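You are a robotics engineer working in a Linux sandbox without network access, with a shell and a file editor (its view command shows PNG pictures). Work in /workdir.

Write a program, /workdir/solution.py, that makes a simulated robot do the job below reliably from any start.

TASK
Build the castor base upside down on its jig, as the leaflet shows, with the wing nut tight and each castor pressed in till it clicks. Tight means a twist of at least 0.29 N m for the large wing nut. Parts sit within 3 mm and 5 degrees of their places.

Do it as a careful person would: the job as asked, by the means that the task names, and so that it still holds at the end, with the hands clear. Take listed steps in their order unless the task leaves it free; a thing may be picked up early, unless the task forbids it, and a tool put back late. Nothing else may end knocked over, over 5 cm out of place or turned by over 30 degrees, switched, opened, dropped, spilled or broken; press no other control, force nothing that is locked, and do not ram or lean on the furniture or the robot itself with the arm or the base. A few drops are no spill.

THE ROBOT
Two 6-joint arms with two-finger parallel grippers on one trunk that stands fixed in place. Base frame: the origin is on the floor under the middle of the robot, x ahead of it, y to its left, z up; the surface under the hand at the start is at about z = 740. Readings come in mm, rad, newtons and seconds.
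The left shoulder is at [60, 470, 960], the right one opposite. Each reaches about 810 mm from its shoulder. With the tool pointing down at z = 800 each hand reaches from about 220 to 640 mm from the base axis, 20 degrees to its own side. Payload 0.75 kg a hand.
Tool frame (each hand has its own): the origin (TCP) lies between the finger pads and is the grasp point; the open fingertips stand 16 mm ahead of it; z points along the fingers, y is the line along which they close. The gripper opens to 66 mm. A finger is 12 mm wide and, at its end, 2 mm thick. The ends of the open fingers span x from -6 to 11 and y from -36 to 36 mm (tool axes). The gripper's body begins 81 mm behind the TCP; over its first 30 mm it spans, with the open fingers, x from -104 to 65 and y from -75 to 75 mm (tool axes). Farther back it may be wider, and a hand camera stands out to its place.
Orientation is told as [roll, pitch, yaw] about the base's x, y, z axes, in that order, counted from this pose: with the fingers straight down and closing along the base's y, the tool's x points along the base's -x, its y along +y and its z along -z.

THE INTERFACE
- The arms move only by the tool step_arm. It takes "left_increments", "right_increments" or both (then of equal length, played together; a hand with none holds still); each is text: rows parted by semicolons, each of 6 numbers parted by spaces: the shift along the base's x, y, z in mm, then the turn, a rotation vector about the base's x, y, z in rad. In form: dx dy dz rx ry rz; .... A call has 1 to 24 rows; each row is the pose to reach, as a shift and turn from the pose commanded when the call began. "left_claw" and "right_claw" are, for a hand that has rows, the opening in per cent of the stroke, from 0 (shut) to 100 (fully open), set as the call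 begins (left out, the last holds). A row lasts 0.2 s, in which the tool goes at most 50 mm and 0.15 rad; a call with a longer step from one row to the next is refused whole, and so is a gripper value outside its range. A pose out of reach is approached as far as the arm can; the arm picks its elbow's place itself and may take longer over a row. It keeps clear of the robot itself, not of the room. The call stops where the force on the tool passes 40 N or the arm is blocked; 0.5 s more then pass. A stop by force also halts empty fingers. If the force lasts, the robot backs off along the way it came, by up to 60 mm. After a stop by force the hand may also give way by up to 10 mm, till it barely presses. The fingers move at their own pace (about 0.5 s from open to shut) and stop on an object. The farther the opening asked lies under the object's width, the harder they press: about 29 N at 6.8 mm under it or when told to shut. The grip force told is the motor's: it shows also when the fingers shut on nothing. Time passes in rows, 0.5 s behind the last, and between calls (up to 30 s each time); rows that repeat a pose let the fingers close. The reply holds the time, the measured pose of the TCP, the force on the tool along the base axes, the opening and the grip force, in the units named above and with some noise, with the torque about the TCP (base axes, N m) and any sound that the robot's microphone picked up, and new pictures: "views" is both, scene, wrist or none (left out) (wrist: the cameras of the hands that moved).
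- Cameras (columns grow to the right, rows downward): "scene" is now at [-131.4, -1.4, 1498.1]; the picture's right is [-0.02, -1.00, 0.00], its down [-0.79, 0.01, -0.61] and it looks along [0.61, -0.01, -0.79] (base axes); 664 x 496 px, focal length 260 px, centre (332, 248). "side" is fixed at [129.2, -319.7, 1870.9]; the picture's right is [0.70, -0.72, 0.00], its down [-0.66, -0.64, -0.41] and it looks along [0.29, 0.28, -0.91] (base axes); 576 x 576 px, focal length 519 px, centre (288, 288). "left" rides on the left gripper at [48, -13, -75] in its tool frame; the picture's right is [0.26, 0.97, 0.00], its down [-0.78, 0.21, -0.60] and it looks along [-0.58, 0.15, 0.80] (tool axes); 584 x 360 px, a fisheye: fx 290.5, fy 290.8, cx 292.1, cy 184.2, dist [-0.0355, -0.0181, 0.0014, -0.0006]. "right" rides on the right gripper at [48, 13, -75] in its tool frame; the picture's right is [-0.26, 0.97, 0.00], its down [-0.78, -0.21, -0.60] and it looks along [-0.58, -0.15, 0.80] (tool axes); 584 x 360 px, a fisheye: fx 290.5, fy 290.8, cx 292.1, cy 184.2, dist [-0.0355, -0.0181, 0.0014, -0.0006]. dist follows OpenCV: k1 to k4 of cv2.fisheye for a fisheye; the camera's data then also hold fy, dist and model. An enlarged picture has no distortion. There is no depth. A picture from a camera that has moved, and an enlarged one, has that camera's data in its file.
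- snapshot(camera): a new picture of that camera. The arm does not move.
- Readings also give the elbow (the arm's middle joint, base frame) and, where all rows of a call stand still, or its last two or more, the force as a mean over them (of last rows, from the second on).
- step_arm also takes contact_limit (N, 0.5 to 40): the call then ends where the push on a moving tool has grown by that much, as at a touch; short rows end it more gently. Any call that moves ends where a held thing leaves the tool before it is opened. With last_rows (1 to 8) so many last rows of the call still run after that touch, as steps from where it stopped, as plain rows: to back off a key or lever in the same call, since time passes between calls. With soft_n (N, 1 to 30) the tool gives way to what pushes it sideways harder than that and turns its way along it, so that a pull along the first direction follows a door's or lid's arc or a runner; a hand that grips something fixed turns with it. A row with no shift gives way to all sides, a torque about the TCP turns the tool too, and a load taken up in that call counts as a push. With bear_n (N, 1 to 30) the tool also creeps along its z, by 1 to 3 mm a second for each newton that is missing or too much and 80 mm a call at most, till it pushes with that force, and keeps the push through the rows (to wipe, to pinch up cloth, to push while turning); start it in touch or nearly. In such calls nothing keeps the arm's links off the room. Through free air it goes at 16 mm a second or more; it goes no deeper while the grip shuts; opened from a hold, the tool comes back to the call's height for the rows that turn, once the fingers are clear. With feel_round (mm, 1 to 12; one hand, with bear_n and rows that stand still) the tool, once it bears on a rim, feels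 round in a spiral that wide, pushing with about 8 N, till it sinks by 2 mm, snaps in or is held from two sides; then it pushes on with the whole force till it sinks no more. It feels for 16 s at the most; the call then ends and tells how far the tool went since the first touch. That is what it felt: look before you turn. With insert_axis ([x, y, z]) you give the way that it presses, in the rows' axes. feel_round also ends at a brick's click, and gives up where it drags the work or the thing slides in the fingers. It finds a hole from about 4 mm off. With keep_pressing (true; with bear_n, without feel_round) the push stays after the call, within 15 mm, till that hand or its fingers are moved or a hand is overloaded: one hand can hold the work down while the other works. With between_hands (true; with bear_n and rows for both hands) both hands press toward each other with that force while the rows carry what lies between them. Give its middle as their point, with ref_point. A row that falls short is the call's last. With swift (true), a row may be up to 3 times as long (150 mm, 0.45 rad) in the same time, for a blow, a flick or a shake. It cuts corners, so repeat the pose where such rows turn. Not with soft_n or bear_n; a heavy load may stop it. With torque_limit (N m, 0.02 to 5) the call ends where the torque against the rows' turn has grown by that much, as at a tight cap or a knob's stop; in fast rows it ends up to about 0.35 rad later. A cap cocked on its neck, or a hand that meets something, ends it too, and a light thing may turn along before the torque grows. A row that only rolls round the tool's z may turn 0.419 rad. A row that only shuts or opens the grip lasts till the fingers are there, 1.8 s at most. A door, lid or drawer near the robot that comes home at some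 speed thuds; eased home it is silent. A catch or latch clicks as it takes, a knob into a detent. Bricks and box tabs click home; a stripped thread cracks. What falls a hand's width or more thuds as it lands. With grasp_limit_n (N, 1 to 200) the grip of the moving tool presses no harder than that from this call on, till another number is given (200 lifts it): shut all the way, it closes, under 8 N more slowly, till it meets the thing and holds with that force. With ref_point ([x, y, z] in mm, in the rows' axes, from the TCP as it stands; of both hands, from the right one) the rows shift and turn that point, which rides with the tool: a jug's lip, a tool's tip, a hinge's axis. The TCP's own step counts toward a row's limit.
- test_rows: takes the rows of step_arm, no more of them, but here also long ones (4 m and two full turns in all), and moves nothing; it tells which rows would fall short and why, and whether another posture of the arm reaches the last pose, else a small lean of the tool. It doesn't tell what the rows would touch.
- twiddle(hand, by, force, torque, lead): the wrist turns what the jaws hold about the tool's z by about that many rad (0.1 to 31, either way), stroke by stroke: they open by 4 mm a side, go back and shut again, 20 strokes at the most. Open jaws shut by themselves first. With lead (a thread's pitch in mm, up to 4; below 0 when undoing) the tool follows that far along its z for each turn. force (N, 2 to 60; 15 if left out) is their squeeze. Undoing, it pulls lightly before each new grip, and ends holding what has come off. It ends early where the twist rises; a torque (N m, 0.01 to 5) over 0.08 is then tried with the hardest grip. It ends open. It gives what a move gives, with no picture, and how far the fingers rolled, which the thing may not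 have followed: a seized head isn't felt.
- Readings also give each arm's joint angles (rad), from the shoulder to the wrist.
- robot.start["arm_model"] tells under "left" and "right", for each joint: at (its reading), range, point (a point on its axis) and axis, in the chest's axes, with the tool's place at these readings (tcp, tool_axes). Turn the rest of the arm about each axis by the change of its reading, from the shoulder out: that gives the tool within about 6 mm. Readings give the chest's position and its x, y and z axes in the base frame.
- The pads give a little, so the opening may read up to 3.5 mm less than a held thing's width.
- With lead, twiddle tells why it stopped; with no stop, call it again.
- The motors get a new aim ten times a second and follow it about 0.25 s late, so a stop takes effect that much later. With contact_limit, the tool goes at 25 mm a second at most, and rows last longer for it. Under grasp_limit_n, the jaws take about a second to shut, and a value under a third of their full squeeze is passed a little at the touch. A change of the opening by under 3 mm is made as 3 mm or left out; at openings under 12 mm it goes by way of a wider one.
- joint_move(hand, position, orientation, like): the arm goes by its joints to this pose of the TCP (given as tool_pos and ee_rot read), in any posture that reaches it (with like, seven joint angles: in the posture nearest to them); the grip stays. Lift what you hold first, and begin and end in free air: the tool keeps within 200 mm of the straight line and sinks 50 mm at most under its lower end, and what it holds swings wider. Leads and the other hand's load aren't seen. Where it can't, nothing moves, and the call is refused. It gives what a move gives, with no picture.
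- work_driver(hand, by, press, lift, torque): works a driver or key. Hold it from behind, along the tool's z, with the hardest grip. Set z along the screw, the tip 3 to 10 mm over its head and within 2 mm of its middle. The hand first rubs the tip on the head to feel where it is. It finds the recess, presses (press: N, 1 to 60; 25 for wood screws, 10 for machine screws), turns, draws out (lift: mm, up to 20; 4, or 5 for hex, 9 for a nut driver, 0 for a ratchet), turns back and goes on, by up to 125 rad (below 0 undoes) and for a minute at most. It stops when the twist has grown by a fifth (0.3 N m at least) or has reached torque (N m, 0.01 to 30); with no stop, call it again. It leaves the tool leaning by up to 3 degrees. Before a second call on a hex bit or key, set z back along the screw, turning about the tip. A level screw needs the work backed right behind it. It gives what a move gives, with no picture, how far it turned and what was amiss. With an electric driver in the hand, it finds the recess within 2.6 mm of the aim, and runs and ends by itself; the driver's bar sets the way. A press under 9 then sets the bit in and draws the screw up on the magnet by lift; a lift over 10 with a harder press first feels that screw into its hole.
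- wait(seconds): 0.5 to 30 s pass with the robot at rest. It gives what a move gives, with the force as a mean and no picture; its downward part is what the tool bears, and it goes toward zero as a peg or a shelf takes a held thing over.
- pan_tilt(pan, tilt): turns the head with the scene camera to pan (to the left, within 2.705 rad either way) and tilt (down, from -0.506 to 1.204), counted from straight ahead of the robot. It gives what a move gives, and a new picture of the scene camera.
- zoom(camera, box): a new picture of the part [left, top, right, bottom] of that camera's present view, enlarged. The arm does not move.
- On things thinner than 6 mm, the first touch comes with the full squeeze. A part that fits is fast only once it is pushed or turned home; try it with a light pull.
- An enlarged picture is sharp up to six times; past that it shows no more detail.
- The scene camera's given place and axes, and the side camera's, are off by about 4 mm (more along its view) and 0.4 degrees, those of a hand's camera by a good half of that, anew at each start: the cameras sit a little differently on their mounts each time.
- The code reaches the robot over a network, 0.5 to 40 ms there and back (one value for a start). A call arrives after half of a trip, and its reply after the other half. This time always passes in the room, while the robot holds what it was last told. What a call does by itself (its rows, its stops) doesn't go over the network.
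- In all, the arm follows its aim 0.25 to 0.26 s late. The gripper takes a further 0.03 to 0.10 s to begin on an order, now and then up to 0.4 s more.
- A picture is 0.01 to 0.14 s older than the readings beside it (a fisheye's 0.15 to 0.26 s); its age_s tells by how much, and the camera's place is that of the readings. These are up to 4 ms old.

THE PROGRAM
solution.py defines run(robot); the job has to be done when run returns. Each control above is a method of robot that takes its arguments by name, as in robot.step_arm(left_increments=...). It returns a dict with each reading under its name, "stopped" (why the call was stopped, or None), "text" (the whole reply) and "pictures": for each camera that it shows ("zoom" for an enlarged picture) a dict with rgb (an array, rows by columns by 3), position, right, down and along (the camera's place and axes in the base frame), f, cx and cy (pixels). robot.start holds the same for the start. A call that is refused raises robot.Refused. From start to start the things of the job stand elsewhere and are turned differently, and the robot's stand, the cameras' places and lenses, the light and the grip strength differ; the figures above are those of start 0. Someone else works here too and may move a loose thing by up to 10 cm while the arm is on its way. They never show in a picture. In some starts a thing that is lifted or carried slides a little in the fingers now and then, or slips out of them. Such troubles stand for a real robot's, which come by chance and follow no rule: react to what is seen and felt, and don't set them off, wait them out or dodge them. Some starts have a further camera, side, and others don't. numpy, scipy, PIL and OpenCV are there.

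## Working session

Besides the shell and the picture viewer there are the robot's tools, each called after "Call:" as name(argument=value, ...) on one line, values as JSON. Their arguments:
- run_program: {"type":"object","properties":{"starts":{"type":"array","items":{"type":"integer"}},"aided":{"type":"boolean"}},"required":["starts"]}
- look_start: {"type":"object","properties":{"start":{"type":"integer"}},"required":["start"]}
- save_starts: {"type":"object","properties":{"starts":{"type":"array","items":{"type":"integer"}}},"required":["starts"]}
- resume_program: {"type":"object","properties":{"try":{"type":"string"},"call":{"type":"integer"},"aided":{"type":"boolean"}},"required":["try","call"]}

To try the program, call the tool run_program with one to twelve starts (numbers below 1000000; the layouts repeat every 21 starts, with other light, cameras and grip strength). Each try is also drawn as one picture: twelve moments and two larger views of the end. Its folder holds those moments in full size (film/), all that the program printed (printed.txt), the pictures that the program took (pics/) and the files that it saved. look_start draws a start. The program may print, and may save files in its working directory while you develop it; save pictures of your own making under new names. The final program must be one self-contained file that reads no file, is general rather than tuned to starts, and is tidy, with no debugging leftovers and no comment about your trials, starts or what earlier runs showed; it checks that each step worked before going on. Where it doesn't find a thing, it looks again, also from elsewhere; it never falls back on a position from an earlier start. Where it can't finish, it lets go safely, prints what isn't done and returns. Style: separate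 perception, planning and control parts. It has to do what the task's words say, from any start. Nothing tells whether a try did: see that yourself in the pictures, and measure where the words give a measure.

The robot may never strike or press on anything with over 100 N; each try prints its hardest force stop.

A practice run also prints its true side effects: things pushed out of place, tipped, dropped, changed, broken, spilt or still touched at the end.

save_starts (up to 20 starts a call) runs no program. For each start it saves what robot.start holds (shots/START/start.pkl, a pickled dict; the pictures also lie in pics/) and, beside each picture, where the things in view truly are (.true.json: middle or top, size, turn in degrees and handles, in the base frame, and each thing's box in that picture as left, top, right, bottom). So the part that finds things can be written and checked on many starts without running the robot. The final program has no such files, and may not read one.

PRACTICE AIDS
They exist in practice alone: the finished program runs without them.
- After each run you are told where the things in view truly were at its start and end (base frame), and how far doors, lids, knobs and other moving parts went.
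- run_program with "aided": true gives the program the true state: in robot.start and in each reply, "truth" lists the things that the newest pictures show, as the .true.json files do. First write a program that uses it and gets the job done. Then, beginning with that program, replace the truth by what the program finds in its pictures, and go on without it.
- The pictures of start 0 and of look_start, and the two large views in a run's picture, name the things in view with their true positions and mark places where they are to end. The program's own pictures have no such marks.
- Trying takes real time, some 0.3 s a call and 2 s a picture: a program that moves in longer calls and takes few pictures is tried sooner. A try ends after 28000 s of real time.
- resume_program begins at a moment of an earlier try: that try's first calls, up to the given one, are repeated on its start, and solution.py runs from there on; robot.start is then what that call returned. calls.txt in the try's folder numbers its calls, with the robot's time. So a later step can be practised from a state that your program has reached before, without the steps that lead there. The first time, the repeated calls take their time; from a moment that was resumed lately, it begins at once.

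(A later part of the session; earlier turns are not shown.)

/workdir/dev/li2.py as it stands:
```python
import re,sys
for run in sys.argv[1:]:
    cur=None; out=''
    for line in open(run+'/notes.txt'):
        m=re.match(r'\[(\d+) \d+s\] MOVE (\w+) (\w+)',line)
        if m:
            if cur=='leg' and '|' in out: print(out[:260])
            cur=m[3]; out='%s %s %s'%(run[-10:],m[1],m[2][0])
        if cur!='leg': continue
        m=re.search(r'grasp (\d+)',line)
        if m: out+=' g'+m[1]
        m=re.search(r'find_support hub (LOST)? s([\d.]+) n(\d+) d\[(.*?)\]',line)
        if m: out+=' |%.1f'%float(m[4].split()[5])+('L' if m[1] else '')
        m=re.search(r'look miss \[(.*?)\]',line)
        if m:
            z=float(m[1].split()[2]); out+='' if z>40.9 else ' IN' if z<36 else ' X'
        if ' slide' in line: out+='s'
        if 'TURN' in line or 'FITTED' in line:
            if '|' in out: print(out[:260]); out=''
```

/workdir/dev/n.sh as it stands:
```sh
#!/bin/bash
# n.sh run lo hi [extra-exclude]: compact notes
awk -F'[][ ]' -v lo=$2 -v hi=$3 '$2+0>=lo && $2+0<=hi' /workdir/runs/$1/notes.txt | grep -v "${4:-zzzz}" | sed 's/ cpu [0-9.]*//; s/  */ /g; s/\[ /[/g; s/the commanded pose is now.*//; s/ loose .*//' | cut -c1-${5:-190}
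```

Call:
run_program(starts=[20,74,85,73])

```text
start 20: the program ran to its end; ended at 1372 s after 1218 calls; force stops 2, the hardest at 43 N; side effects: none; picture: runs/039_start20/film.png
truly, at the start (base frame, mm): stool leg middle [301.0, 152.0, 760.0], turned 82.0 degrees; castor bush middle [396.0, -57.0, 764.0], turned 11.0 degrees; stool leg middle [387.0, 263.0, 760.0], turned 89.0 degrees; castor bush middle [308.0, -221.0, 752.0], turned -170.0 degrees; stool leg middle [455.0, 311.0, 760.0], turned 85.0 degrees; castor bush middle [316.0, -554.0, 752.0], turned 105.0 degrees; stool leg middle [536.0, 245.0, 760.0], turned 91.0 degrees; castor bush middle [418.0, 6.0, 764.0], turned 43.0 degrees; stool leg middle [720.0, 250.0, 760.0], turned 109.0 degrees; castor bush middle [410.0, -180.0, 764.0], turned 29.0 degrees; clamp disc middle [661.0, -590.0, 748.0], turned 109.0 degrees; clamp washer middle [330.0, -350.0, 763.0], turned -90.0 degrees; stool castor middle [510.0, -456.0, 761.0], turned -61.0 degrees; stool castor middle [302.0, -409.0, 761.0], turned -108.0 degrees; stool castor middle [450.0, -360.0, 761.0], turned -107.0 degrees; stool castor middle [608.0, -360.0, 761.0], turned -96.0 degrees
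truly, at the end (base frame, mm): stool leg middle [539.0, -201.0, 782.0], turned -71.0 degrees; castor bush middle [568.0, 99.0, 790.0], turned 55.0 degrees; stool leg middle [623.0, -88.0, 782.0], turned -3.0 degrees; castor bush middle [563.0, -269.0, 790.0], turned -71.0 degrees; stool leg middle [542.0, 31.0, 782.0], turned 69.0 degrees; castor bush middle [348.0, 37.0, 790.0], turned 54.0 degrees; stool leg middle [404.0, -9.0, 782.0], turned 141.0 degrees; castor bush middle [338.0, -192.0, 790.0], turned 73.0 degrees; stool leg middle [399.0, -153.0, 782.0], turned -147.0 degrees; castor bush middle [401.0, -326.0, 750.0], turned -30.0 degrees; clamp disc middle [500.0, -84.0, 810.0], turned -92.0 degrees; clamp washer middle [501.0, -84.0, 819.0], turned -175.0 degrees; stool castor middle [346.0, 50.0, 810.0], turned 95.0 degrees; stool castor middle [701.0, -104.0, 810.0], turned -64.0 degrees; stool castor middle [340.0, -207.0, 810.0], turned -85.0 degrees; stool castor middle [550.0, -274.0, 810.0], turned -159.0 degrees
Trying again: the fingers did not close on the bush as planned.
Trying again: the right arm has no free way to where it is needed.
Trying again: the right arm stopped: stopped in row 4 (right hand): the force on the tool passed its limit at 43 N (the readings are from after the stop); the commanded pose is now the measured one.
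Trying again: the right arm stopped: stopped in row 2 (right hand): the held thing left the tool; the commanded pose is now the measured one.
Trying again: the right arm stopped: stopped in row 4 (right hand): the force on the tool passed its limit at 43 N (the readings are from after the stop); the commanded pose is now the measured one.
The castor base is built.

start 74: the program ran to its end; ended at 618 s after 483 calls; force stops 0; side effects: none; picture: runs/039_start74/film.png
truly, at the start (base frame, mm): stool leg middle [402.0, 80.0, 760.0], turned -168.0 degrees; castor bush middle [492.0, -608.0, 752.0], turned -153.0 degrees; stool leg middle [341.0, 277.0, 760.0], turned 128.0 degrees; castor bush middle [663.0, -288.0, 752.0], turned -48.0 degrees; stool leg middle [449.0, 232.0, 760.0], turned 91.0 degrees; castor bush middle [351.0, -170.0, 764.0], turned 88.0 degrees; stool leg middle [543.0, 238.0, 760.0], turned 91.0 degrees; castor bush middle [513.0, -664.0, 752.0], turned -106.0 degrees; stool leg middle [702.0, 269.0, 760.0], turned 114.0 degrees; castor bush middle [502.0, -269.0, 764.0], turned 165.0 degrees; clamp disc middle [729.0, -463.0, 748.0], turned 77.0 degrees; clamp washer middle [330.0, -400.0, 763.0], turned -90.0 degrees; stool castor middle [407.0, -401.0, 761.0], turned 40.0 degrees; stool castor middle [550.0, -431.0, 761.0], turned 124.0 degrees; stool castor middle [614.0, -492.0, 761.0], turned 139.0 degrees; stool castor middle [743.0, -412.0, 751.0], turned 95.0 degrees
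truly, at the end (base frame, mm): stool leg middle [378.0, -135.0, 782.0], turned 179.0 degrees; castor bush middle [573.0, -610.0, 752.0], turned -153.0 degrees; stool leg middle [467.0, -253.0, 782.0], turned -105.0 degrees; castor bush middle [439.0, -656.0, 752.0], turned -175.0 degrees; stool leg middle [600.0, -207.0, 782.0], turned -36.0 degrees; castor bush middle [583.0, -652.0, 752.0], turned 177.0 degrees; stool leg middle [600.0, -63.0, 782.0], turned 36.0 degrees; castor bush middle [513.0, -664.0, 752.0], turned -106.0 degrees; stool leg middle [461.0, -20.0, 782.0], turned 109.0 degrees; castor bush middle [325.0, -653.0, 752.0], turned -44.0 degrees; clamp disc middle [729.0, -463.0, 748.0], turned 77.0 degrees; clamp washer middle [330.0, -400.0, 763.0], turned -90.0 degrees; stool castor middle [407.0, -401.0, 761.0], turned 40.0 degrees; stool castor middle [550.0, -431.0, 761.0], turned 124.0 degrees; stool castor middle [614.0, -492.0, 761.0], turned 139.0 degrees; stool castor middle [741.0, -413.0, 751.0], turned 104.0 degrees
Trying again: a move of the right arm is out of reach.
Trying again: the right arm has no free way to where it is needed.
Trying again: the right arm has no free way to where it is needed.
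Trying again: the right arm has no free way to where it is needed.
Trying again: the right arm has no free way to where it is needed.
Trying again: the right arm has no free way to where it is needed.
Trying again: the right arm has no free way to where it is needed.
Trying again: the right arm has no free way to where it is needed.
Trying again: the right arm has no free way to where it is needed.
Trying again: the right arm has no free way to where it is needed.
Not done: 1 x clamp disc not fitted; 1 x washer not fitted; 1 x wing nut not fitted; 5 x bush not fitted; 5 x castor not fitted; wing nut not tight.

start 85: the program ran to its end; ended at 1342 s after 1179 calls; force stops 4, the hardest at 43 N; side effects: none; picture: runs/039_start85/film.png
truly, at the start (base frame, mm): stool leg middle [298.0, 334.0, 760.0], turned 112.0 degrees; castor bush middle [543.0, -489.0, 765.0], turned -34.0 degrees; stool leg middle [389.0, 298.0, 760.0], turned -90.0 degrees; castor bush middle [398.0, -108.0, 764.0], turned -103.0 degrees; stool leg middle [448.0, 234.0, 760.0], turned 93.0 degrees; castor bush middle [335.0, -461.0, 752.0], turned 110.0 degrees; stool leg middle [535.0, 260.0, 760.0], turned 93.0 degrees; castor bush middle [655.0, -466.0, 752.0], turned 89.0 degrees; stool leg middle [679.0, 219.0, 760.0], turned -97.0 degrees; castor bush middle [661.0, -114.0, 764.0], turned 138.0 degrees; clamp disc middle [625.0, -338.0, 748.0], turned -65.0 degrees; clamp washer middle [330.0, -350.0, 763.0], turned -90.0 degrees; stool castor middle [620.0, -593.0, 761.0], turned -118.0 degrees; stool castor middle [273.0, -498.0, 761.0], turned 147.0 degrees; stool castor middle [671.0, -286.0, 761.0], turned 53.0 degrees; stool castor middle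 [442.0, -602.0, 761.0], turned 86.0 degrees
truly, at the end (base frame, mm): stool leg middle [539.0, -201.0, 782.0], turned -71.0 degrees; castor bush middle [348.0, 37.0, 790.0], turned -69.0 degrees; stool leg middle [623.0, -89.0, 782.0], turned -3.0 degrees; castor bush middle [695.0, -93.0, 790.0], turned -49.0 degrees; stool leg middle [543.0, 31.0, 782.0], turned 69.0 degrees; castor bush middle [569.0, 98.0, 790.0], turned 39.0 degrees; stool leg middle [404.0, -8.0, 782.0], turned 141.0 degrees; castor bush middle [338.0, -192.0, 790.0], turned -177.0 degrees; stool leg middle [398.0, -152.0, 782.0], turned -147.0 degrees; castor bush middle [562.0, -269.0, 790.0], turned 58.0 degrees; clamp disc middle [500.0, -84.0, 810.0], turned 35.0 degrees; clamp washer middle [501.0, -84.0, 819.0], turned -116.0 degrees; stool castor middle [574.0, -262.0, 810.0], turned 32.0 degrees; stool castor middle [347.0, 51.0, 810.0], turned 93.0 degrees; stool castor middle [682.0, -89.0, 810.0], turned 163.0 degrees; stool castor middle [335.0, -205.0, 810.0], turned -101.0 degrees
Trying again: the left arm stopped: stopped in row 4 (left hand): the held thing left the tool; the commanded pose is now the measured one.
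Trying again: the right arm has no free way to where it is needed.
Trying again: the right arm stopped: stopped in row 4 (right hand): the force on the tool passed its limit at 43 N (the readings are from after the stop); the commanded pose is now the measured one.
Trying again: the right arm stopped: stopped in row 7 (right hand): the force on the tool passed its limit at 40 N (the readings are from after the stop); the commanded pose is now the measured one.
Trying again: the right arm stopped: stopped in row 7 (right hand): the force on the tool passed its limit at 40 N (the readings are from after the stop); the commanded pose is now the measured one.
Trying again: the right arm stopped: stopped in row 4 (right hand): the force on the tool passed its limit at 43 N (the readings are from after the stop); the commanded pose is now the measured one.
The castor base is built.

start 73: the program ran to its end; ended at 1221 s after 1105 calls; force stops 0; side effects: none; picture: runs/039_start73/film.png
truly, at the start (base frame, mm): stool leg middle [331.0, 325.0, 760.0], turned 130.0 degrees; castor bush middle [448.0, -584.0, 752.0], turned -101.0 degrees; stool leg middle [320.0, 123.0, 760.0], turned -109.0 degrees; castor bush middle [457.0, -304.0, 752.0], turned 174.0 degrees; stool leg middle [441.0, 268.0, 760.0], turned 87.0 degrees; castor bush middle [312.0, -286.0, 752.0], turned 173.0 degrees; stool leg middle [537.0, 275.0, 760.0], turned 64.0 degrees; castor bush middle [653.0, -498.0, 752.0], turned -38.0 degrees; stool leg middle [719.0, 234.0, 760.0], turned 36.0 degrees; castor bush middle [749.0, -429.0, 752.0], turned 73.0 degrees; clamp disc middle [647.0, -321.0, 748.0], turned -177.0 degrees; clamp washer middle [330.0, -350.0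, 763.0], turned -90.0 degrees; stool castor middle [373.0, -580.0, 761.0], turned -140.0 degrees; stool castor middle [690.0, -435.0, 761.0], turned -30.0 degrees; stool castor middle [518.0, -347.0, 761.0], turned -32.0 degrees; stool castor middle [593.0, -477.0, 761.0], turned -120.0 degrees
truly, at the end (base frame, mm): stool leg middle [623.0, -91.0, 782.0], turned -4.0 degrees; castor bush middle [696.0, -96.0, 790.0], turned -8.0 degrees; stool leg middle [405.0, -6.0, 782.0], turned 140.0 degrees; castor bush middle [559.0, -269.0, 790.0], turned 67.0 degrees; stool leg middle [537.0, -201.0, 782.0], turned -72.0 degrees; castor bush middle [336.0, -189.0, 790.0], turned 27.0 degrees; stool leg middle [545.0, 31.0, 782.0], turned 68.0 degrees; castor bush middle [572.0, 98.0, 790.0], turned 67.0 degrees; stool leg middle [397.0, -151.0, 782.0], turned -148.0 degrees; castor bush middle [350.0, 40.0, 790.0], turned 171.0 degrees; clamp disc middle [501.0, -83.0, 810.0], turned -44.0 degrees; clamp washer middle [500.0, -84.0, 819.0], turned -35.0 degrees; stool castor middle [567.0, 84.0, 810.0], turned -110.0 degrees; stool castor middle [349.0, 54.0, 810.0], turned 94.0 degrees; stool castor middle [348.0, -182.0, 810.0], turned 31.0 degrees; stool castor middle [689.0, -83.0, 810.0], turned 115.0 degrees
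Trying again: a move of the left arm is out of reach.
Trying again: the fingers did not close on the washer as planned.
Trying again: the fingers did not close on the washer as planned.
Trying again: a fitted leg is not where it should be.
The castor base is built.
```

```bash
cd /workdir; for r in 20 74 85 73; do echo == $r; awk '/MOVE/{n=0;s=0} /look miss/{n++} / slide/{s++} /FITTED/{printf "%s:%d/%d ",$4,n,s}' runs/039_start$r/notes.txt; echo; grep "TROUBLE\|STOP\|LOST\|REFUSED\|confirm" runs/039_start$r/notes.txt | sed 's/the commanded pose is now the measured one//; s/(the readings are from after the stop)//; s/  */ /g' | cut -c1-200; done; python3 dev/li2.py runs/039*
```

```text
== 20
leg:5/0 leg:10/0 leg:5/0 leg:5/0 leg:3/0 clamp:3/0 washer:3/0 wing:4/0 bush:3/0 bush:3/0 bush:4/0 bush:3/0 bush:3/0 castor:3/0 castor:5/0 castor:4/0 castor:3/0 castor:5/0 
[63 76s] TROUBLE Trouble the fingers did not close on the bush as planned ['fit_one', 'clear', 'carry_out', '_', 'carry_out', '_', 'grasp']
[398 461s] find_load leg LOST s0.00 n0 d[0. 0. 0. 0. 0. 0.] cpu 0.2
[405 468s] find_released leg LOST s0.00 n0 d[0. 0. 0. 0. 0. 0.] leg s0.80 n319 d[-16.6 -7.3 1.9 2. -1.3 14.1] cpu 0.2
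[866 988s] find_support leg LOST s0.00 n0 d[0. 0. 0. 0. 0. 0.] cpu 0.2
[1001 1149s] TROUBLE Trouble the right arm has no free way to where it is needed ['fit_one', 'carry_out', '_', 'carry_out', 'seat', 'finish', '_', 'release', 'look_from', 'travel']
[1036 1184s] STOP stopped in row 4 (right hand): the force on the tool passed its limit at 43 N ; 
[1036 1184s] TROUBLE Stopped the right arm stopped: stopped in row 4 (right hand): the force on the tool passed its limit at 43 N ; ['fit_one', '_', 'carry_out', 'finish', 'press', '_', 'press', 'send
[1037 1186s] STOP stopped in row 2 (right hand): the held thing left the tool; 
[1037 1186s] TROUBLE Stopped the right arm stopped: stopped in row 2 (right hand): the held thing left the tool; ['recover', 'follow', 'send']
[1074 1220s] STOP stopped in row 4 (right hand): the force on the tool passed its limit at 43 N ; 
[1074 1220s] TROUBLE Stopped the right arm stopped: stopped in row 4 (right hand): the force on the tool passed its limit at 43 N ; ['fit_one', '_', 'carry_out', 'finish', 'press', '_', 'press', 'send
[1123 1266s] find_support leg LOST s0.00 n0 d[0. 0. 0. 0. 0. 0.] cpu 0.1
[1125 1268s] find_support leg LOST s0.00 n0 d[0. 0. 0. 0. 0. 0.] cpu 0.1
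== 74
leg:4/0 leg:10/2 leg:5/0 leg:11/2 leg:4/1 
[471 582s] TROUBLE Trouble a move of the right arm is out of reach ['fit_one', 'carry_out', '_', 'carry_out', 'put_down', 'line', 'trace']
[472 584s] TROUBLE Trouble the right arm has no free way to where it is needed ['recover', 'put_down', 'travel']
[472 584s] TROUBLE Trouble the right arm has no free way to where it is needed ['recover', 'put_down', 'travel']
[472 584s] TROUBLE Trouble the right arm has no free way to where it is needed ['recover', 'put_down', 'travel']
[472 584s] TROUBLE Trouble the right arm has no free way to where it is needed ['recover', 'put_down', 'travel']
[472 584s] TROUBLE Trouble the right arm has no free way to where it is needed ['recover', 'put_down', 'travel']
[472 584s] TROUBLE Trouble the right arm has no free way to where it is needed ['recover', 'put_down', 'travel']
[472 584s] TROUBLE Trouble the right arm has no free way to where it is needed ['recover', 'put_down', 'travel']
[472 584s] TROUBLE Trouble the right arm has no free way to where it is needed ['recover', 'put_down', 'travel']
[472 584s] TROUBLE Trouble the right arm has no free way to where it is needed ['recover', 'put_down', 'travel']
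== 85
leg:6/1 leg:4/0 leg:5/0 leg:5/0 leg:10/2 clamp:3/0 washer:3/0 wing:3/0 bush:3/0 bush:3/0 bush:3/0 bush:3/0 bush:3/0 castor:4/0 castor:3/0 castor:3/0 castor:4/0 castor:3/0 
[112 136s] STOP stopped in row 4 (left hand): the held thing left the tool; 
[112 136s] TROUBLE Stopped the left arm stopped: stopped in row 4 (left hand): the held thing left the tool; ['fit_one', 'carry_out', '_', 'carry_out', 'seat', 'sight', 'travel', 'follow', 'send']
[531 614s] STOP stopped in row 13 (right hand): the held thing left the tool; 
[964 1111s] TROUBLE Trouble the right arm has no free way to where it is needed ['fit_one', 'carry_out', '_', 'carry_out', 'seat', 'finish', '_', 'release', 'look_from', 'travel']
[998 1144s] STOP stopped in row 4 (right hand): the force on the tool passed its limit at 43 N ; 
[998 1144s] TROUBLE Stopped the right arm stopped: stopped in row 4 (right hand): the force on the tool passed its limit at 43 N ; ['fit_one', '_', 'carry_out', 'finish', 'press', '_', 'press', 'send'
[1001 1149s] STOP stopped in row 7 (right hand): the force on the tool passed its limit at 40 N ; 
[1001 1149s] TROUBLE Stopped the right arm stopped: stopped in row 7 (right hand): the force on the tool passed its limit at 40 N ; ['recover', 'put_down', 'travel', 'follow', 'send']
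[1004 1154s] STOP stopped in row 7 (right hand): the force on the tool passed its limit at 40 N ; 
[1004 1154s] TROUBLE Stopped the right arm stopped: stopped in row 7 (right hand): the force on the tool passed its limit at 40 N ; ['recover', 'put_down', 'travel', 'follow', 'send']
[1039 1186s] STOP stopped in row 4 (right hand): the force on the tool passed its limit at 43 N ; 
[1039 1186s] TROUBLE Stopped the right arm stopped: stopped in row 4 (right hand): the force on the tool passed its limit at 43 N ; ['fit_one', '_', 'carry_out', 'finish', 'press', '_', 'press', 'send
== 73
leg:4/0 leg:4/0 leg:5/0 leg:10/2 leg:5/0 clamp:3/0 washer:3/0 wing:4/0 bush:3/0 bush:3/0 bush:4/1 bush:4/0 bush:3/0 castor:4/0 castor:5/1 castor:3/0 castor:3/0 castor:3/0 
[208 243s] refine leg LOST s0.00 n0 d[0. 0. 0. 0. 0. 0.] cpu 0.2
[210 245s] TROUBLE Mislaid the leg is not where it was ['fit_one', 'carry_out', '_', 'carry_out', 'sight']
[260 284s] TROUBLE Trouble a move of the left arm is out of reach ['fit_one', 'carry_out', '_', 'carry_out', 'seat', 'enter', '_', 'slide', 'trace']
[453 511s] TROUBLE Trouble the fingers did not close on the washer as planned ['fit_one', 'carry_out', '_', 'carry_out', '_', 'grasp']
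[482 538s] TROUBLE Trouble the fingers did not close on the washer as planned ['fit_one', 'carry_out', '_', 'carry_out', '_', 'grasp']
[959 1054s] find_leg leg LOST s0.00 n0 d[0. 0. 0. 0. 0. 0.] cpu 0.2
[959 1054s] TROUBLE Trouble a fitted leg is not where it should be ['fit_one', 'turn_hub', '_', 'turn_hub', 'look_at_leg']
39_start20 143 l g19 |-0.1 |0.0 |0.0 |0.0 |0.2 IN
39_start20 194 l g19 |-1.9 |0.0 |0.0 |-0.0 |0.0 X |0.1 |0.0 |0.0 |0.0 |0.0 IN
39_start20 271 l g19 |-1.7 |-0.0 |-0.0 |0.0 |-0.0 IN
39_start20 326 l g17 |-1.7 |0.0 |-0.0 |-0.0 |-0.3 IN
39_start20 405 l g17 |-2.3 |0.0 |0.1 IN
39_start73 73 l g19 |0.3 |0.0 |0.0 |0.0 IN
39_start73 114 l g19 |-0.9 |0.0 |0.0 |-0.0 IN
39_start73 158 l g21 |-1.3 |0.0 |0.0 |0.0 |0.0 IN
39_start73 224 l g37 |-0.5 |0.6 |0.1 X |-0.0 |-0.1s
39_start73 287 l g21 |-0.4 |0.0 |-0.0 Xs |0.0 Xs |0.0 X |0.6 |0.0 |0.0 |-0.0 |-0.0 IN
39_start73 377 l g19 |-0.0 |-0.0 |-0.0 |-0.0 |-0.0 IN
39_start74 120 l g21 |0.1 |0.0 |0.0 |0.0 IN
39_start74 172 l g41 |-1.4 |0.0 |-0.0 |-0.0 |0.0 Xs |-0.0 Xs |-0.0 X |-0.2 |-0.0 |-0.2 IN
39_start74 261 l g21 |-1.6 |0.0 |0.0 |0.0 |0.0 IN
39_start74 332 l g21 |-1.3 |-0.0 |0.0 |0.0 |0.0 Xs |0.0 Xs |0.0 X |-0.3 |0.0 |0.0 |0.0 IN
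39_start74 425 l g21 |-1.9 |0.0 |0.0 Xs |-0.0 IN
39_start85 129 l g19 |0.1 |0.0 |0.0 X |0.0 |0.0 Xs |0.0 IN
39_start85 181 l g17 |-1.5 |0.0 |0.0 |0.2 IN
39_start85 227 l g21 |-1.6 |-0.0 |-0.0 |-0.0 |0.0 IN
39_start85 269 l g21 |0.4 |0.0 |-0.0 |-0.0 |-0.0 IN
39_start85 343 l g19 |-1.7 |-0.0 |-0.0 |-0.0 |-0.0 Xs |-0.0 Xs |-0.0 X |-0.5 |0.0 |0.0 IN
```

View /workdir/runs/039_start20/film.png

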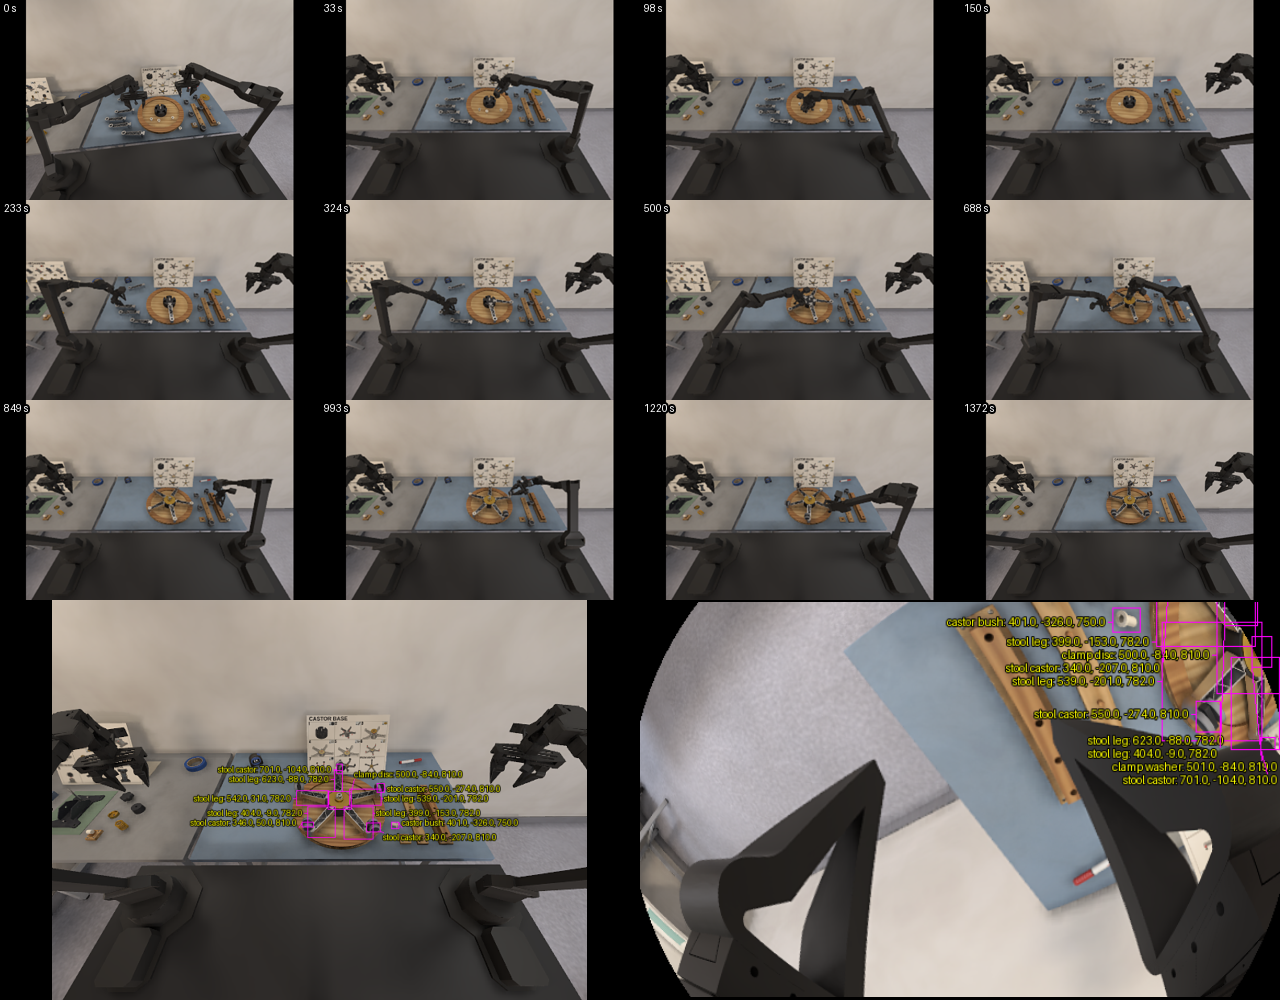

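```bash
cd /workdir; ls runs/039_start20 runs/039_start20/film; grep "MOVE\|FITTED\|overview\|TURN" runs/039_start20/notes.txt | sed 's/  */ /g' | cut -c1-330 | head -90
```

```text
runs/039_start20:
calls.txt
film
film.png
log.pkl
notes.txt
o
pics
printed.txt
s
solution.py
st

runs/039_start20/film:
00_0s.png
01_33s.png
02_98s.png
03_150s.png
04_233s.png
05_324s.png
06_500s.png
07_688s.png
08_849s.png
09_993s.png
10_1220s.png
11_1372s.png
[55 52s] overview cpu 8.6 turned 0.0 fitted 0 missing {} loose [('leg', 305, 150, 763), ('leg', 391, 260, 762), ('leg', 460, 308, 762), ('leg', 541, 242, 761), ('leg', 724, 245, 763), ('clam', 666, -596, 748), ('cast', 448, -363, 760), ('cast', 608, -365, 759), ('cast', 299, -412, 760), ('cast', 509, -466, 760), ('cast', 651, -4
[55 52s] MOVE left bush [423.4 3. 763.6] cost 4.1 staging
[78 82s] overview cpu 2.5 turned 0.0 fitted 0 missing {} loose [('leg', 305, 150, 763), ('leg', 391, 260, 762), ('leg', 460, 308, 762), ('leg', 541, 242, 761), ('leg', 724, 245, 763), ('clam', 666, -596, 748), ('cast', 448, -363, 760), ('cast', 608, -365, 759), ('cast', 299, -412, 760), ('cast', 509, -466, 760), ('cast', 651, -4
[78 82s] MOVE right bush [400.9 -60. 763.9] cost 4.0 staging
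[99 116s] MOVE right bush [ 415.2 -183.5 763.5] cost 4.1 staging
[118 143s] MOVE left bush [487.9 1. 763.5] cost 4.3 staging
[143 177s] MOVE left leg [541. 241.7 761.5] cost 0.7 
[185 215s] FITTED leg 2
[185 215s] TURN 36
[194 229s] MOVE left leg [459.7 307.7 761.8] cost 0.8 
[259 286s] FITTED leg 1
[259 286s] TURN 84
[271 307s] MOVE left leg [391.3 260.2 762.3] cost 0.8 
[314 351s] FITTED leg 0
[314 351s] TURN 72
[326 371s] MOVE left leg [304.8 149.7 762.7] cost 1.1 
[368 413s] FITTED leg 4
[368 413s] TURN 78
[380 434s] MOVE left leg [723.9 245.4 763.1] cost 6.8 staging
[405 468s] MOVE left leg [401. 332. 761.9] cost 3.2 
[434 504s] FITTED leg 3
[434 504s] MOVE right clamp disc [ 665.7 -596.2 747.7] cost 0.2 
[464 540s] FITTED clamp disc 0
[464 540s] MOVE right washer [ 334.1 -354. 763.1] cost 2.6 
[494 570s] FITTED washer 0
[494 570s] MOVE right wing nut [ 498.7 -572.1 752.4] cost 0.8 
[528 603s] FITTED wing nut 0
[651 752s] overview cpu 2.4 turned -99.4 fitted 8 missing {} loose [('cast', 448, -363, 760), ('cast', 608, -365, 759), ('cast', 299, -412, 760), ('cast', 509, -466, 760), ('cast', 651, -470, 761), ('bush', 312, -224, 752), ('bush', 319, -559, 752), ('bush', 373, -606, 753), ('bush', 442, -608, 753), ('bush', 554, 411, 753)]
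[651 752s] MOVE left bush [554.3 411.2 753.4] cost 0.3 
[679 783s] FITTED bush 3
[679 783s] MOVE right bush [ 441.9 -607.7 752.9] cost 0.3 
[708 814s] FITTED bush 0
[708 814s] MOVE right bush [ 312.1 -224.2 752.2] cost 0.3 
[741 843s] FITTED bush 4
[741 843s] MOVE right bush [ 373. -606.2 752.6] cost 2.9 
[769 876s] FITTED bush 1
[769 876s] TURN 96
[779 890s] MOVE right bush [ 319. -558.8 751.6] cost 0.7 
[807 922s] FITTED bush 2
[821 927s] overview cpu 2.7 turned -6.1 fitted 13 missing {} loose [('cast', 448, -363, 760), ('cast', 608, -365, 759), ('cast', 299, -412, 760), ('cast', 509, -466, 760), ('cast', 651, -470, 761)]
[821 927s] MOVE right castor [ 447.7 -362.5 760.4] cost 1.7 
[853 970s] FITTED castor 3
[853 970s] MOVE right castor [ 607.8 -365.3 758.8] cost 3.3 
[889 1007s] FITTED castor 4
[889 1007s] MOVE right castor [ 508.9 -466. 759.7] cost 5.1 staging
[909 1036s] MOVE right castor [ 372.5 -606.7 761.5] cost 0.8 
[941 1072s] FITTED castor 2
[941 1072s] TURN -108
[952 1089s] MOVE right castor [ 298.7 -411.5 759.8] cost 5.1 staging
[975 1117s] MOVE right castor [ 443.7 -606.1 761. ] cost 0.7 
[1019 1159s] overview cpu 2.9 turned -112.5 fitted 16 missing {} loose [('cast', 651, -470, 761), ('cast', 428, -282, 817)]
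[1019 1159s] MOVE right castor [ 428.3 -282.3 816.5] cost 1.2 
[1055 1195s] overview cpu 2.4 turned -112.4 fitted 16 missing {} loose [('cast', 651, -470, 761), ('cast', 425, -283, 817)]
[1055 1195s] MOVE right castor [ 424.8 -282.8 816.6] cost 1.4 
[1101 1241s] overview cpu 2.1 turned -115.3 fitted 16 missing {} loose [('cast', 651, -470, 761), ('cast', 371, -605, 761)]
[1101 1241s] MOVE right castor [ 371. -604.9 761.2] cost 0.7 
[1131 1274s] FITTED castor 0
[1131 1274s] MOVE right castor [ 650.8 -470.3 760.8] cost 5.3 staging
[1151 1300s] MOVE right castor [ 442.5 -606.2 760.9] cost 2.4 
[1190 1340s] FITTED castor 1
[1204 1346s] overview cpu 2.4 turned -115.9 fitted 18 missing {} loose []
[1204 1346s] TURN 116
```

```bash
cd /workdir; dev/n.sh 039_start20 975 1135 "close_view" 200
```

```text
[975 1117s] find_released castor s0.75 n265 d[1.7 -0.1 -0.2 0.1 0.1 0.1] 
[975 1117s] MOVE right castor [443.7 -606.1 761. ] cost 0.7 
[977 1123s] refine castor s0.73 n345 d[-1. -0.2 0.3 -0.3 -0.1 -0. ] 
[977 1123s] seated_slot None
[982 1128s] grasp 234 tilt 35 q [-0.32 0.97 1.12 -0.01 1.69 -0.08] miss [-0.4 -0.2 -1.1 -0. -0.1 -0.1] width 44.4 of 45.4 F [-0.8 0.4 0. ]
[983 1130s] lift [-0.3 -0.1 32.3 -0.1 -0.3 -0.2] res 3.78
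[986 1137s] sync right moved [-0.1 0. -0.2 0.2 0. 0.2] bias was [0.1 0.3 0.2 0.2 -0. 0.2] miss [-1.1 0.8 -1.2 0.5 0.4 -0. ] strength 14.0 res 3.7 True
[988 1138s] find_load castor s0.76 n247 d[0. -0. 0. -0.2 -0.1 0.4] 
[988 1138s] find_support leg s0.75 n300 d[7.3 -2.5 -0.5 -0.1 0.2 3.8] 
[988 1138s] look miss [15.8 -14.1 34.5] rot [0.3 0.1 -3.5] F [0.1 0.5 -0.4] w 44.4 m 34
[995 1143s] find_load castor s0.75 n247 d[-0. -0. -0. -0.1 0. -0.1] 
[995 1143s] find_support leg s0.77 n355 d[-0.5 -0. -0.3 -0.1 0.1 0.2] 
[995 1143s] look miss [0.6 0.2 25.1] rot [-0. 0.1 0. ] F [-3.2 -1.4 -1.2] w 44.4 m 27
[997 1145s] find_load castor s0.74 n223 d[0.1 0. -0. 0.1 -0.2 0.2] 
[997 1145s] find_support leg s0.76 n368 d[-1. 0.4 -0.7 0.1 0.3 -0.1] 
[997 1145s] look miss [0.2 -0.5 11.3] rot [0. -0.2 0.3] F [1.6 -0.2 1.3] w 44.4 m 56
[999 1147s] HEARD snap
[999 1147s] press 10 tip [-0.4 -1.1 -0.6] rot [-0.8 -1.2 2. ] F [3.6 6.3 17.3]
[999 1147s] release [433.3 -269.1 802.1] off [-0.9 -0.8 -0.1 -0.8 -1.2 2. ] tilt 54 q [0.22 0.93 1.11 0.56 1.94 -2.55] F [3.6 6.3 17.3]
[1001 1149s] TROUBLE Trouble the right arm has no free way to where it is needed ['fit_one', 'carry_out', '_', 'carry_out', 'seat', 'finish', '_', 'release', 'look_from', 'travel']
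[1007 1159s] sync right moved [-0.1 -0. -0.3 0. 0. -0.4] bias was [-0.1 0. 0.1 0.1 0.1 -0.2] miss [-0.3 -0.8 2.2 -0.3 -0.5 -0.1] strength 14.0 res 9.9 True
[1019 1159s] overview turned -112.5 fitted 16 missing {}
[1019 1159s] MOVE right castor [428.3 -282.3 816.5] cost 1.2 
[1022 1170s] sync right moved [-0. 0.2 0.3 0.2 0.3 0.2] bias was [-0. -0.1 0.4 0. -0.1 0.1] miss [-2.2 -0.3 -1.4 -0. 0.8 0. ] strength 14.0 res 3.6 True
[1024 1171s] refine castor s0.75 n314 d[-0.4 -0.1 0.9 0.2 -0.5 1.3] 
[1024 1171s] seated_slot leg s0.73 n283 d[1.5 -0.4 -0.9 -0.1 0. 1.1] 0
[1029 1177s] grasp 238 tilt 45 q [0.24 0.82 1.24 0.5 1.78 -2.56] miss [0.3 0.1 1.1 0. -0.3 0.2] width 44.5 of 45.4 F [3.4 -0.1 6.2]
[1030 1177s] find_load castor s0.79 n273 d[0.2 0. -0.3 -0.1 0.1 -0. ] 
[1030 1177s] find_support leg s0.72 n292 d[-0. 0.2 -1.2 -0.2 0.1 0.4] 
[1030 1177s] look miss [-0.3 0.2 0.5] rot [0.1 0.1 -0.4] F [3.4 -0.1 6.2] w 44.5 m 85
[1032 1179s] press 10 tip [0.8 -1.5 -0.5] rot [-1.6 -0.7 1. ] F [-2.8 3.4 18.5]
[1033 1180s] press 16 tip [1. -3.2 -1.6] rot [-3.3 -1.3 1.8] F [4.6 8.9 27.6]
[1034 1182s] press 21 tip [1.6 -4.8 -2.5] rot [-4.7 -2.2 2.6] F [9. 11.2 32.9]
[1035 1183s] press 25 tip [1.3 -5.8 -5.1] rot [-5.7 -3.1 4.3] F [10.5 14.2 34.1]
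[1036 1184s] STOP stopped in row 4 (right hand): the force on the tool passed its limit at 43 N (the readings are from after the stop); 
[1036 1184s] press 29 tip [0.9 -6. -5.6] rot [-6.4 -3.6 5.1] F [-0.4 0.6 1.4]
[1036 1184s] TROUBLE Stopped the right arm stopped: stopped in row 4 (right hand): the force on the tool passed its limit at 43 N (the readings are from after the stop); 
[1037 1186s] STOP stopped in row 2 (right hand): the held thing left the tool; 
[1037 1186s] TROUBLE Stopped the right arm stopped: stopped in row 2 (right hand): the held thing left the tool; 
[1038 1186s] sync right moved [-0.5 -0.1 -0.4 -0. 0.1 -0. ] bias was [-0.2 0.4 -0.2 0.1 0.3 -0.1] strength 14.0 res 4.5 True
[1043 1195s] sync right moved [-0.2 -0.4 0. -0.1 0. -0.1] bias was [0.2 0.1 0. 0. -0. 0.1] miss [0.7 0.9 -1. -0.1 0.1 0. ] strength 14.0 res 9.8 True
[1055 1195s] overview turned -112.4 fitted 16 missing {}
[1055 1195s] MOVE right castor [424.8 -282.8 816.6] cost 1.4 
[1057 1202s] sync right moved [0.2 0.6 -1. -0.1 0.1 0.2] bias was [0.1 0. 0.1 -0. 0.2 0.1] miss [-0.9 -0.3 -1.2 -0.4 -0. 0.1] strength 14.0 res 8.2 True
[1059 1203s] refine castor s0.72 n307 d[0.2 2.2 0.7 2.5 1.4 -1.4] 
[1059 1203s] seated_slot leg s0.77 n281 d[-1.3 1.4 0.6 0.1 -0. -0.4] 0
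[1066 1211s] grasp 5 tilt 48 q [0.81 0.35 2.19 -1.27 0.8 2.36] miss [-0.4 -0.1 0.7 0.5 -0.3 -0.3] width 44.4 of 45.4 F [0.7 2.2 0.3]
[1067 1211s] find_load castor s0.76 n248 d[-0.9 -0.9 0.6 -2.4 -1.4 1.9] 
[1067 1211s] find_support leg s0.74 n239 d[0.1 0.4 0.2 -0. -0. 0.3] 
[1067 1211s] look miss [0.7 -0.3 0.2] rot [0.1 -0.1 1.6] F [0.7 2.2 0.3] w 44.4 m 65
[1069 1213s] press 10 tip [-3. 0.9 -0.2] rot [0.3 0.8 -0.4] F [-0.8 -0.1 14.7]
[1070 1214s] press 16 tip [-3.8 0.9 -0.6] rot [0.4 1.3 -0.7] F [5.8 2.6 20.8]
[1071 1216s] press 21 tip [-5.3 1.4 -0.5] rot [0.6 1.8 -1.1] F [6.7 2.2 26.4]
[1072 1217s] press 25 tip [-6. 1.5 -0.6] rot [0.7 2. -1.3] F [8.4 2.2 33. ]
[1073 1218s] press 29 tip [-8.1 2.6 -1.9] rot [1.5 2.7 -2.5] F [12.8 4.3 34.3]
[1074 1220s] STOP stopped in row 4 (right hand): the force on the tool passed its limit at 43 N (the readings are from after the stop); 
[1074 1220s] press 32 tip [-8.5 3.9 -2.7] rot [2.2 2.9 -2.9] F [0.1 -0.1 0. ]
[1074 1220s] TROUBLE Stopped the right arm stopped: stopped in row 4 (right hand): the force on the tool passed its limit at 43 N (the readings are from after the stop); 
[1076 1222s] sync right moved [0.2 0.1 0.1 0.2 0. 0.1] bias was [0.1 0.2 0.4 -0.1 0.1 0.2] strength 14.0 res 7.3 True
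[1077 1228s] HEARD pop
[1078 1229s] sync right moved [-0.4 0.2 0.7 0.2 0.3 0.1] bias was [-0.1 0.3 0. -0. -0.1 0. ] miss [-2. -0.1 -3.7 0.3 0.7 -0. ] strength 14.0 res 4.8 True
[1080 1230s] find_load castor s0.72 n315 d[-0.8 -2.1 -5. -2.6 -5. 4.3] 
[1083 1234s] release [360.3 -589.4 761.2] off [-0.3 1. 0.2 0.1 0.5 -0.2] tilt 48 q [-0.38 0.94 1.32 -0. 1.75 -0.03] F [0.1 0.4 6.8]
[1087 1237s] find_released castor s0.70 n354 d[-1. 1.1 0. 0.2 -0.2 -0.2] 
[1089 1241s] sync right moved [-0.8 1.3 -2.7 0.3 0.2 0.1] bias was [0.1 0.4 -0.2 -0. 0.5 0. ] miss [0.2 0.7 2.1 -0. -0.2 -0. ] strength 14.0 res 9.9 True
[1101 1241s] overview turned -115.3 fitted 16 missing {}
[1101 1241s] MOVE right castor [371. -604.9 761.2] cost 0.7 
[1103 1246s] sync right moved [-0.5 -1.3 -0.3 -0.1 0.1 0.1] bias was [0.2 0.3 -0. 0.1 0.2 0.1] miss [-1.6 1.5 -2.9 0.2 0.8 0.2] strength 14.0 res 4.9 True
[1105 1247s] refine castor s0.72 n337 d[-0.4 -0.2 0.1 -1. 0.9 -0.4] 
[1105 1247s] seated_slot None
[1111 1254s] grasp 3 tilt 35 q [-0.36 0.77 1.54 -0.04 1.46 -0.07] miss [-1. -0.1 0.7 0.3 0.6 -0.2] width 44.5 of 45.4 F [-1.4 0.1 0.2]
[1112 1255s] lift [0.1 -0.4 31.4 -0. 0.2 -0. ] res 5.12
[1114 1260s] sync right moved [-1.7 -2.9 -2.8 -0.7 0.1 -0.1] bias was [0.2 0.7 -0.1 -0.1 0.3 -0.1] miss [-0.8 0.1 -4.5 -0.8 0.2 0.4] strength 14.0 res 3.5 True
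[1116 1261s] find_load castor s0.78 n239 d[-1. -1.9 -1.9 -2.1 2.2 0.6] 
[1116 1261s] find_support leg s0.54 n191 d[0.2 2.4 0.6 -0. 0. 0.3] 
[1116 1261s] look miss [2.3 64.1 28.4] rot [-2.8 2.4 0.7] F [4.2 5.5 -1.6] w 44.4 m 56
[1123 1266s] find_load castor s0.77 n245 d[0. -0.1 0. -0.3 0. 0.1] 
[1123 1266s] find_support leg LOST s0.00 n0 d[0. 0. 0. 0. 0. 0.] 
[1123 1266s] look miss [0.3 -0. 25.3] rot [0.2 -0.2 -0.1] F [0. 0.2 -0.7] w 44.4 m 4
[1125 1268s] find_load castor s0.78 n221 d[-0. 0.1 -0.1 0.1 0.1 0.1] 
[1125 1268s] find_support leg LOST s0.00 n0 d[0. 0. 0. 0. 0. 0.] 
[1125 1268s] look miss [-1.5 -1.2 10. ] rot [-0.3 0.6 -0.1] F [-1.8 -0.4 -0.5] w 44.4 m 31
[1127 1271s] HEARD snap
[1127 1271s] press 10 tip [-2.8 -0.5 -1.1] rot [1.4 0.2 -2.2] F [4.7 -1. 19. ]
[1127 1271s] release [421.9 -262.3 803.7] off [-2.7 -1. -0.6 1.4 0.2 -2.2] tilt 52 q [0.82 0.76 1.41 -0.54 1.7 2.59] F [4.7 -1. 19. ]
[1131 1274s] find_released castor s0.74 n304 d[-2.2 -2.1 -1.2 2.3 -1.4 -3.9] 
[1131 1274s] seated_slot leg s0.58 n238 d[-0.7 0.9 -0.1 -0.1 -0.2 -0.8] 0
[1131 1274s] FITTED castor 0
[1131 1274s] MOVE right castor [650.8 -470.3 760.8] cost 5.3 staging
[1133 1282s] sync right moved [-0.2 2.4 -0.4 0.1 0.1 0.2] bias was [0. 0.4 -0.1 -0.1 0.2 0.2] miss [1. -2. 3.3 -0.2 -0.4 -0.2] strength 14.0 res 3.5 True
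[1135 1283s] refine castor s0.75 n305 d[-0.1 2.3 -0. -0.9 -0.5 -1.1] 
[1135 1283s] seated_slot None
```

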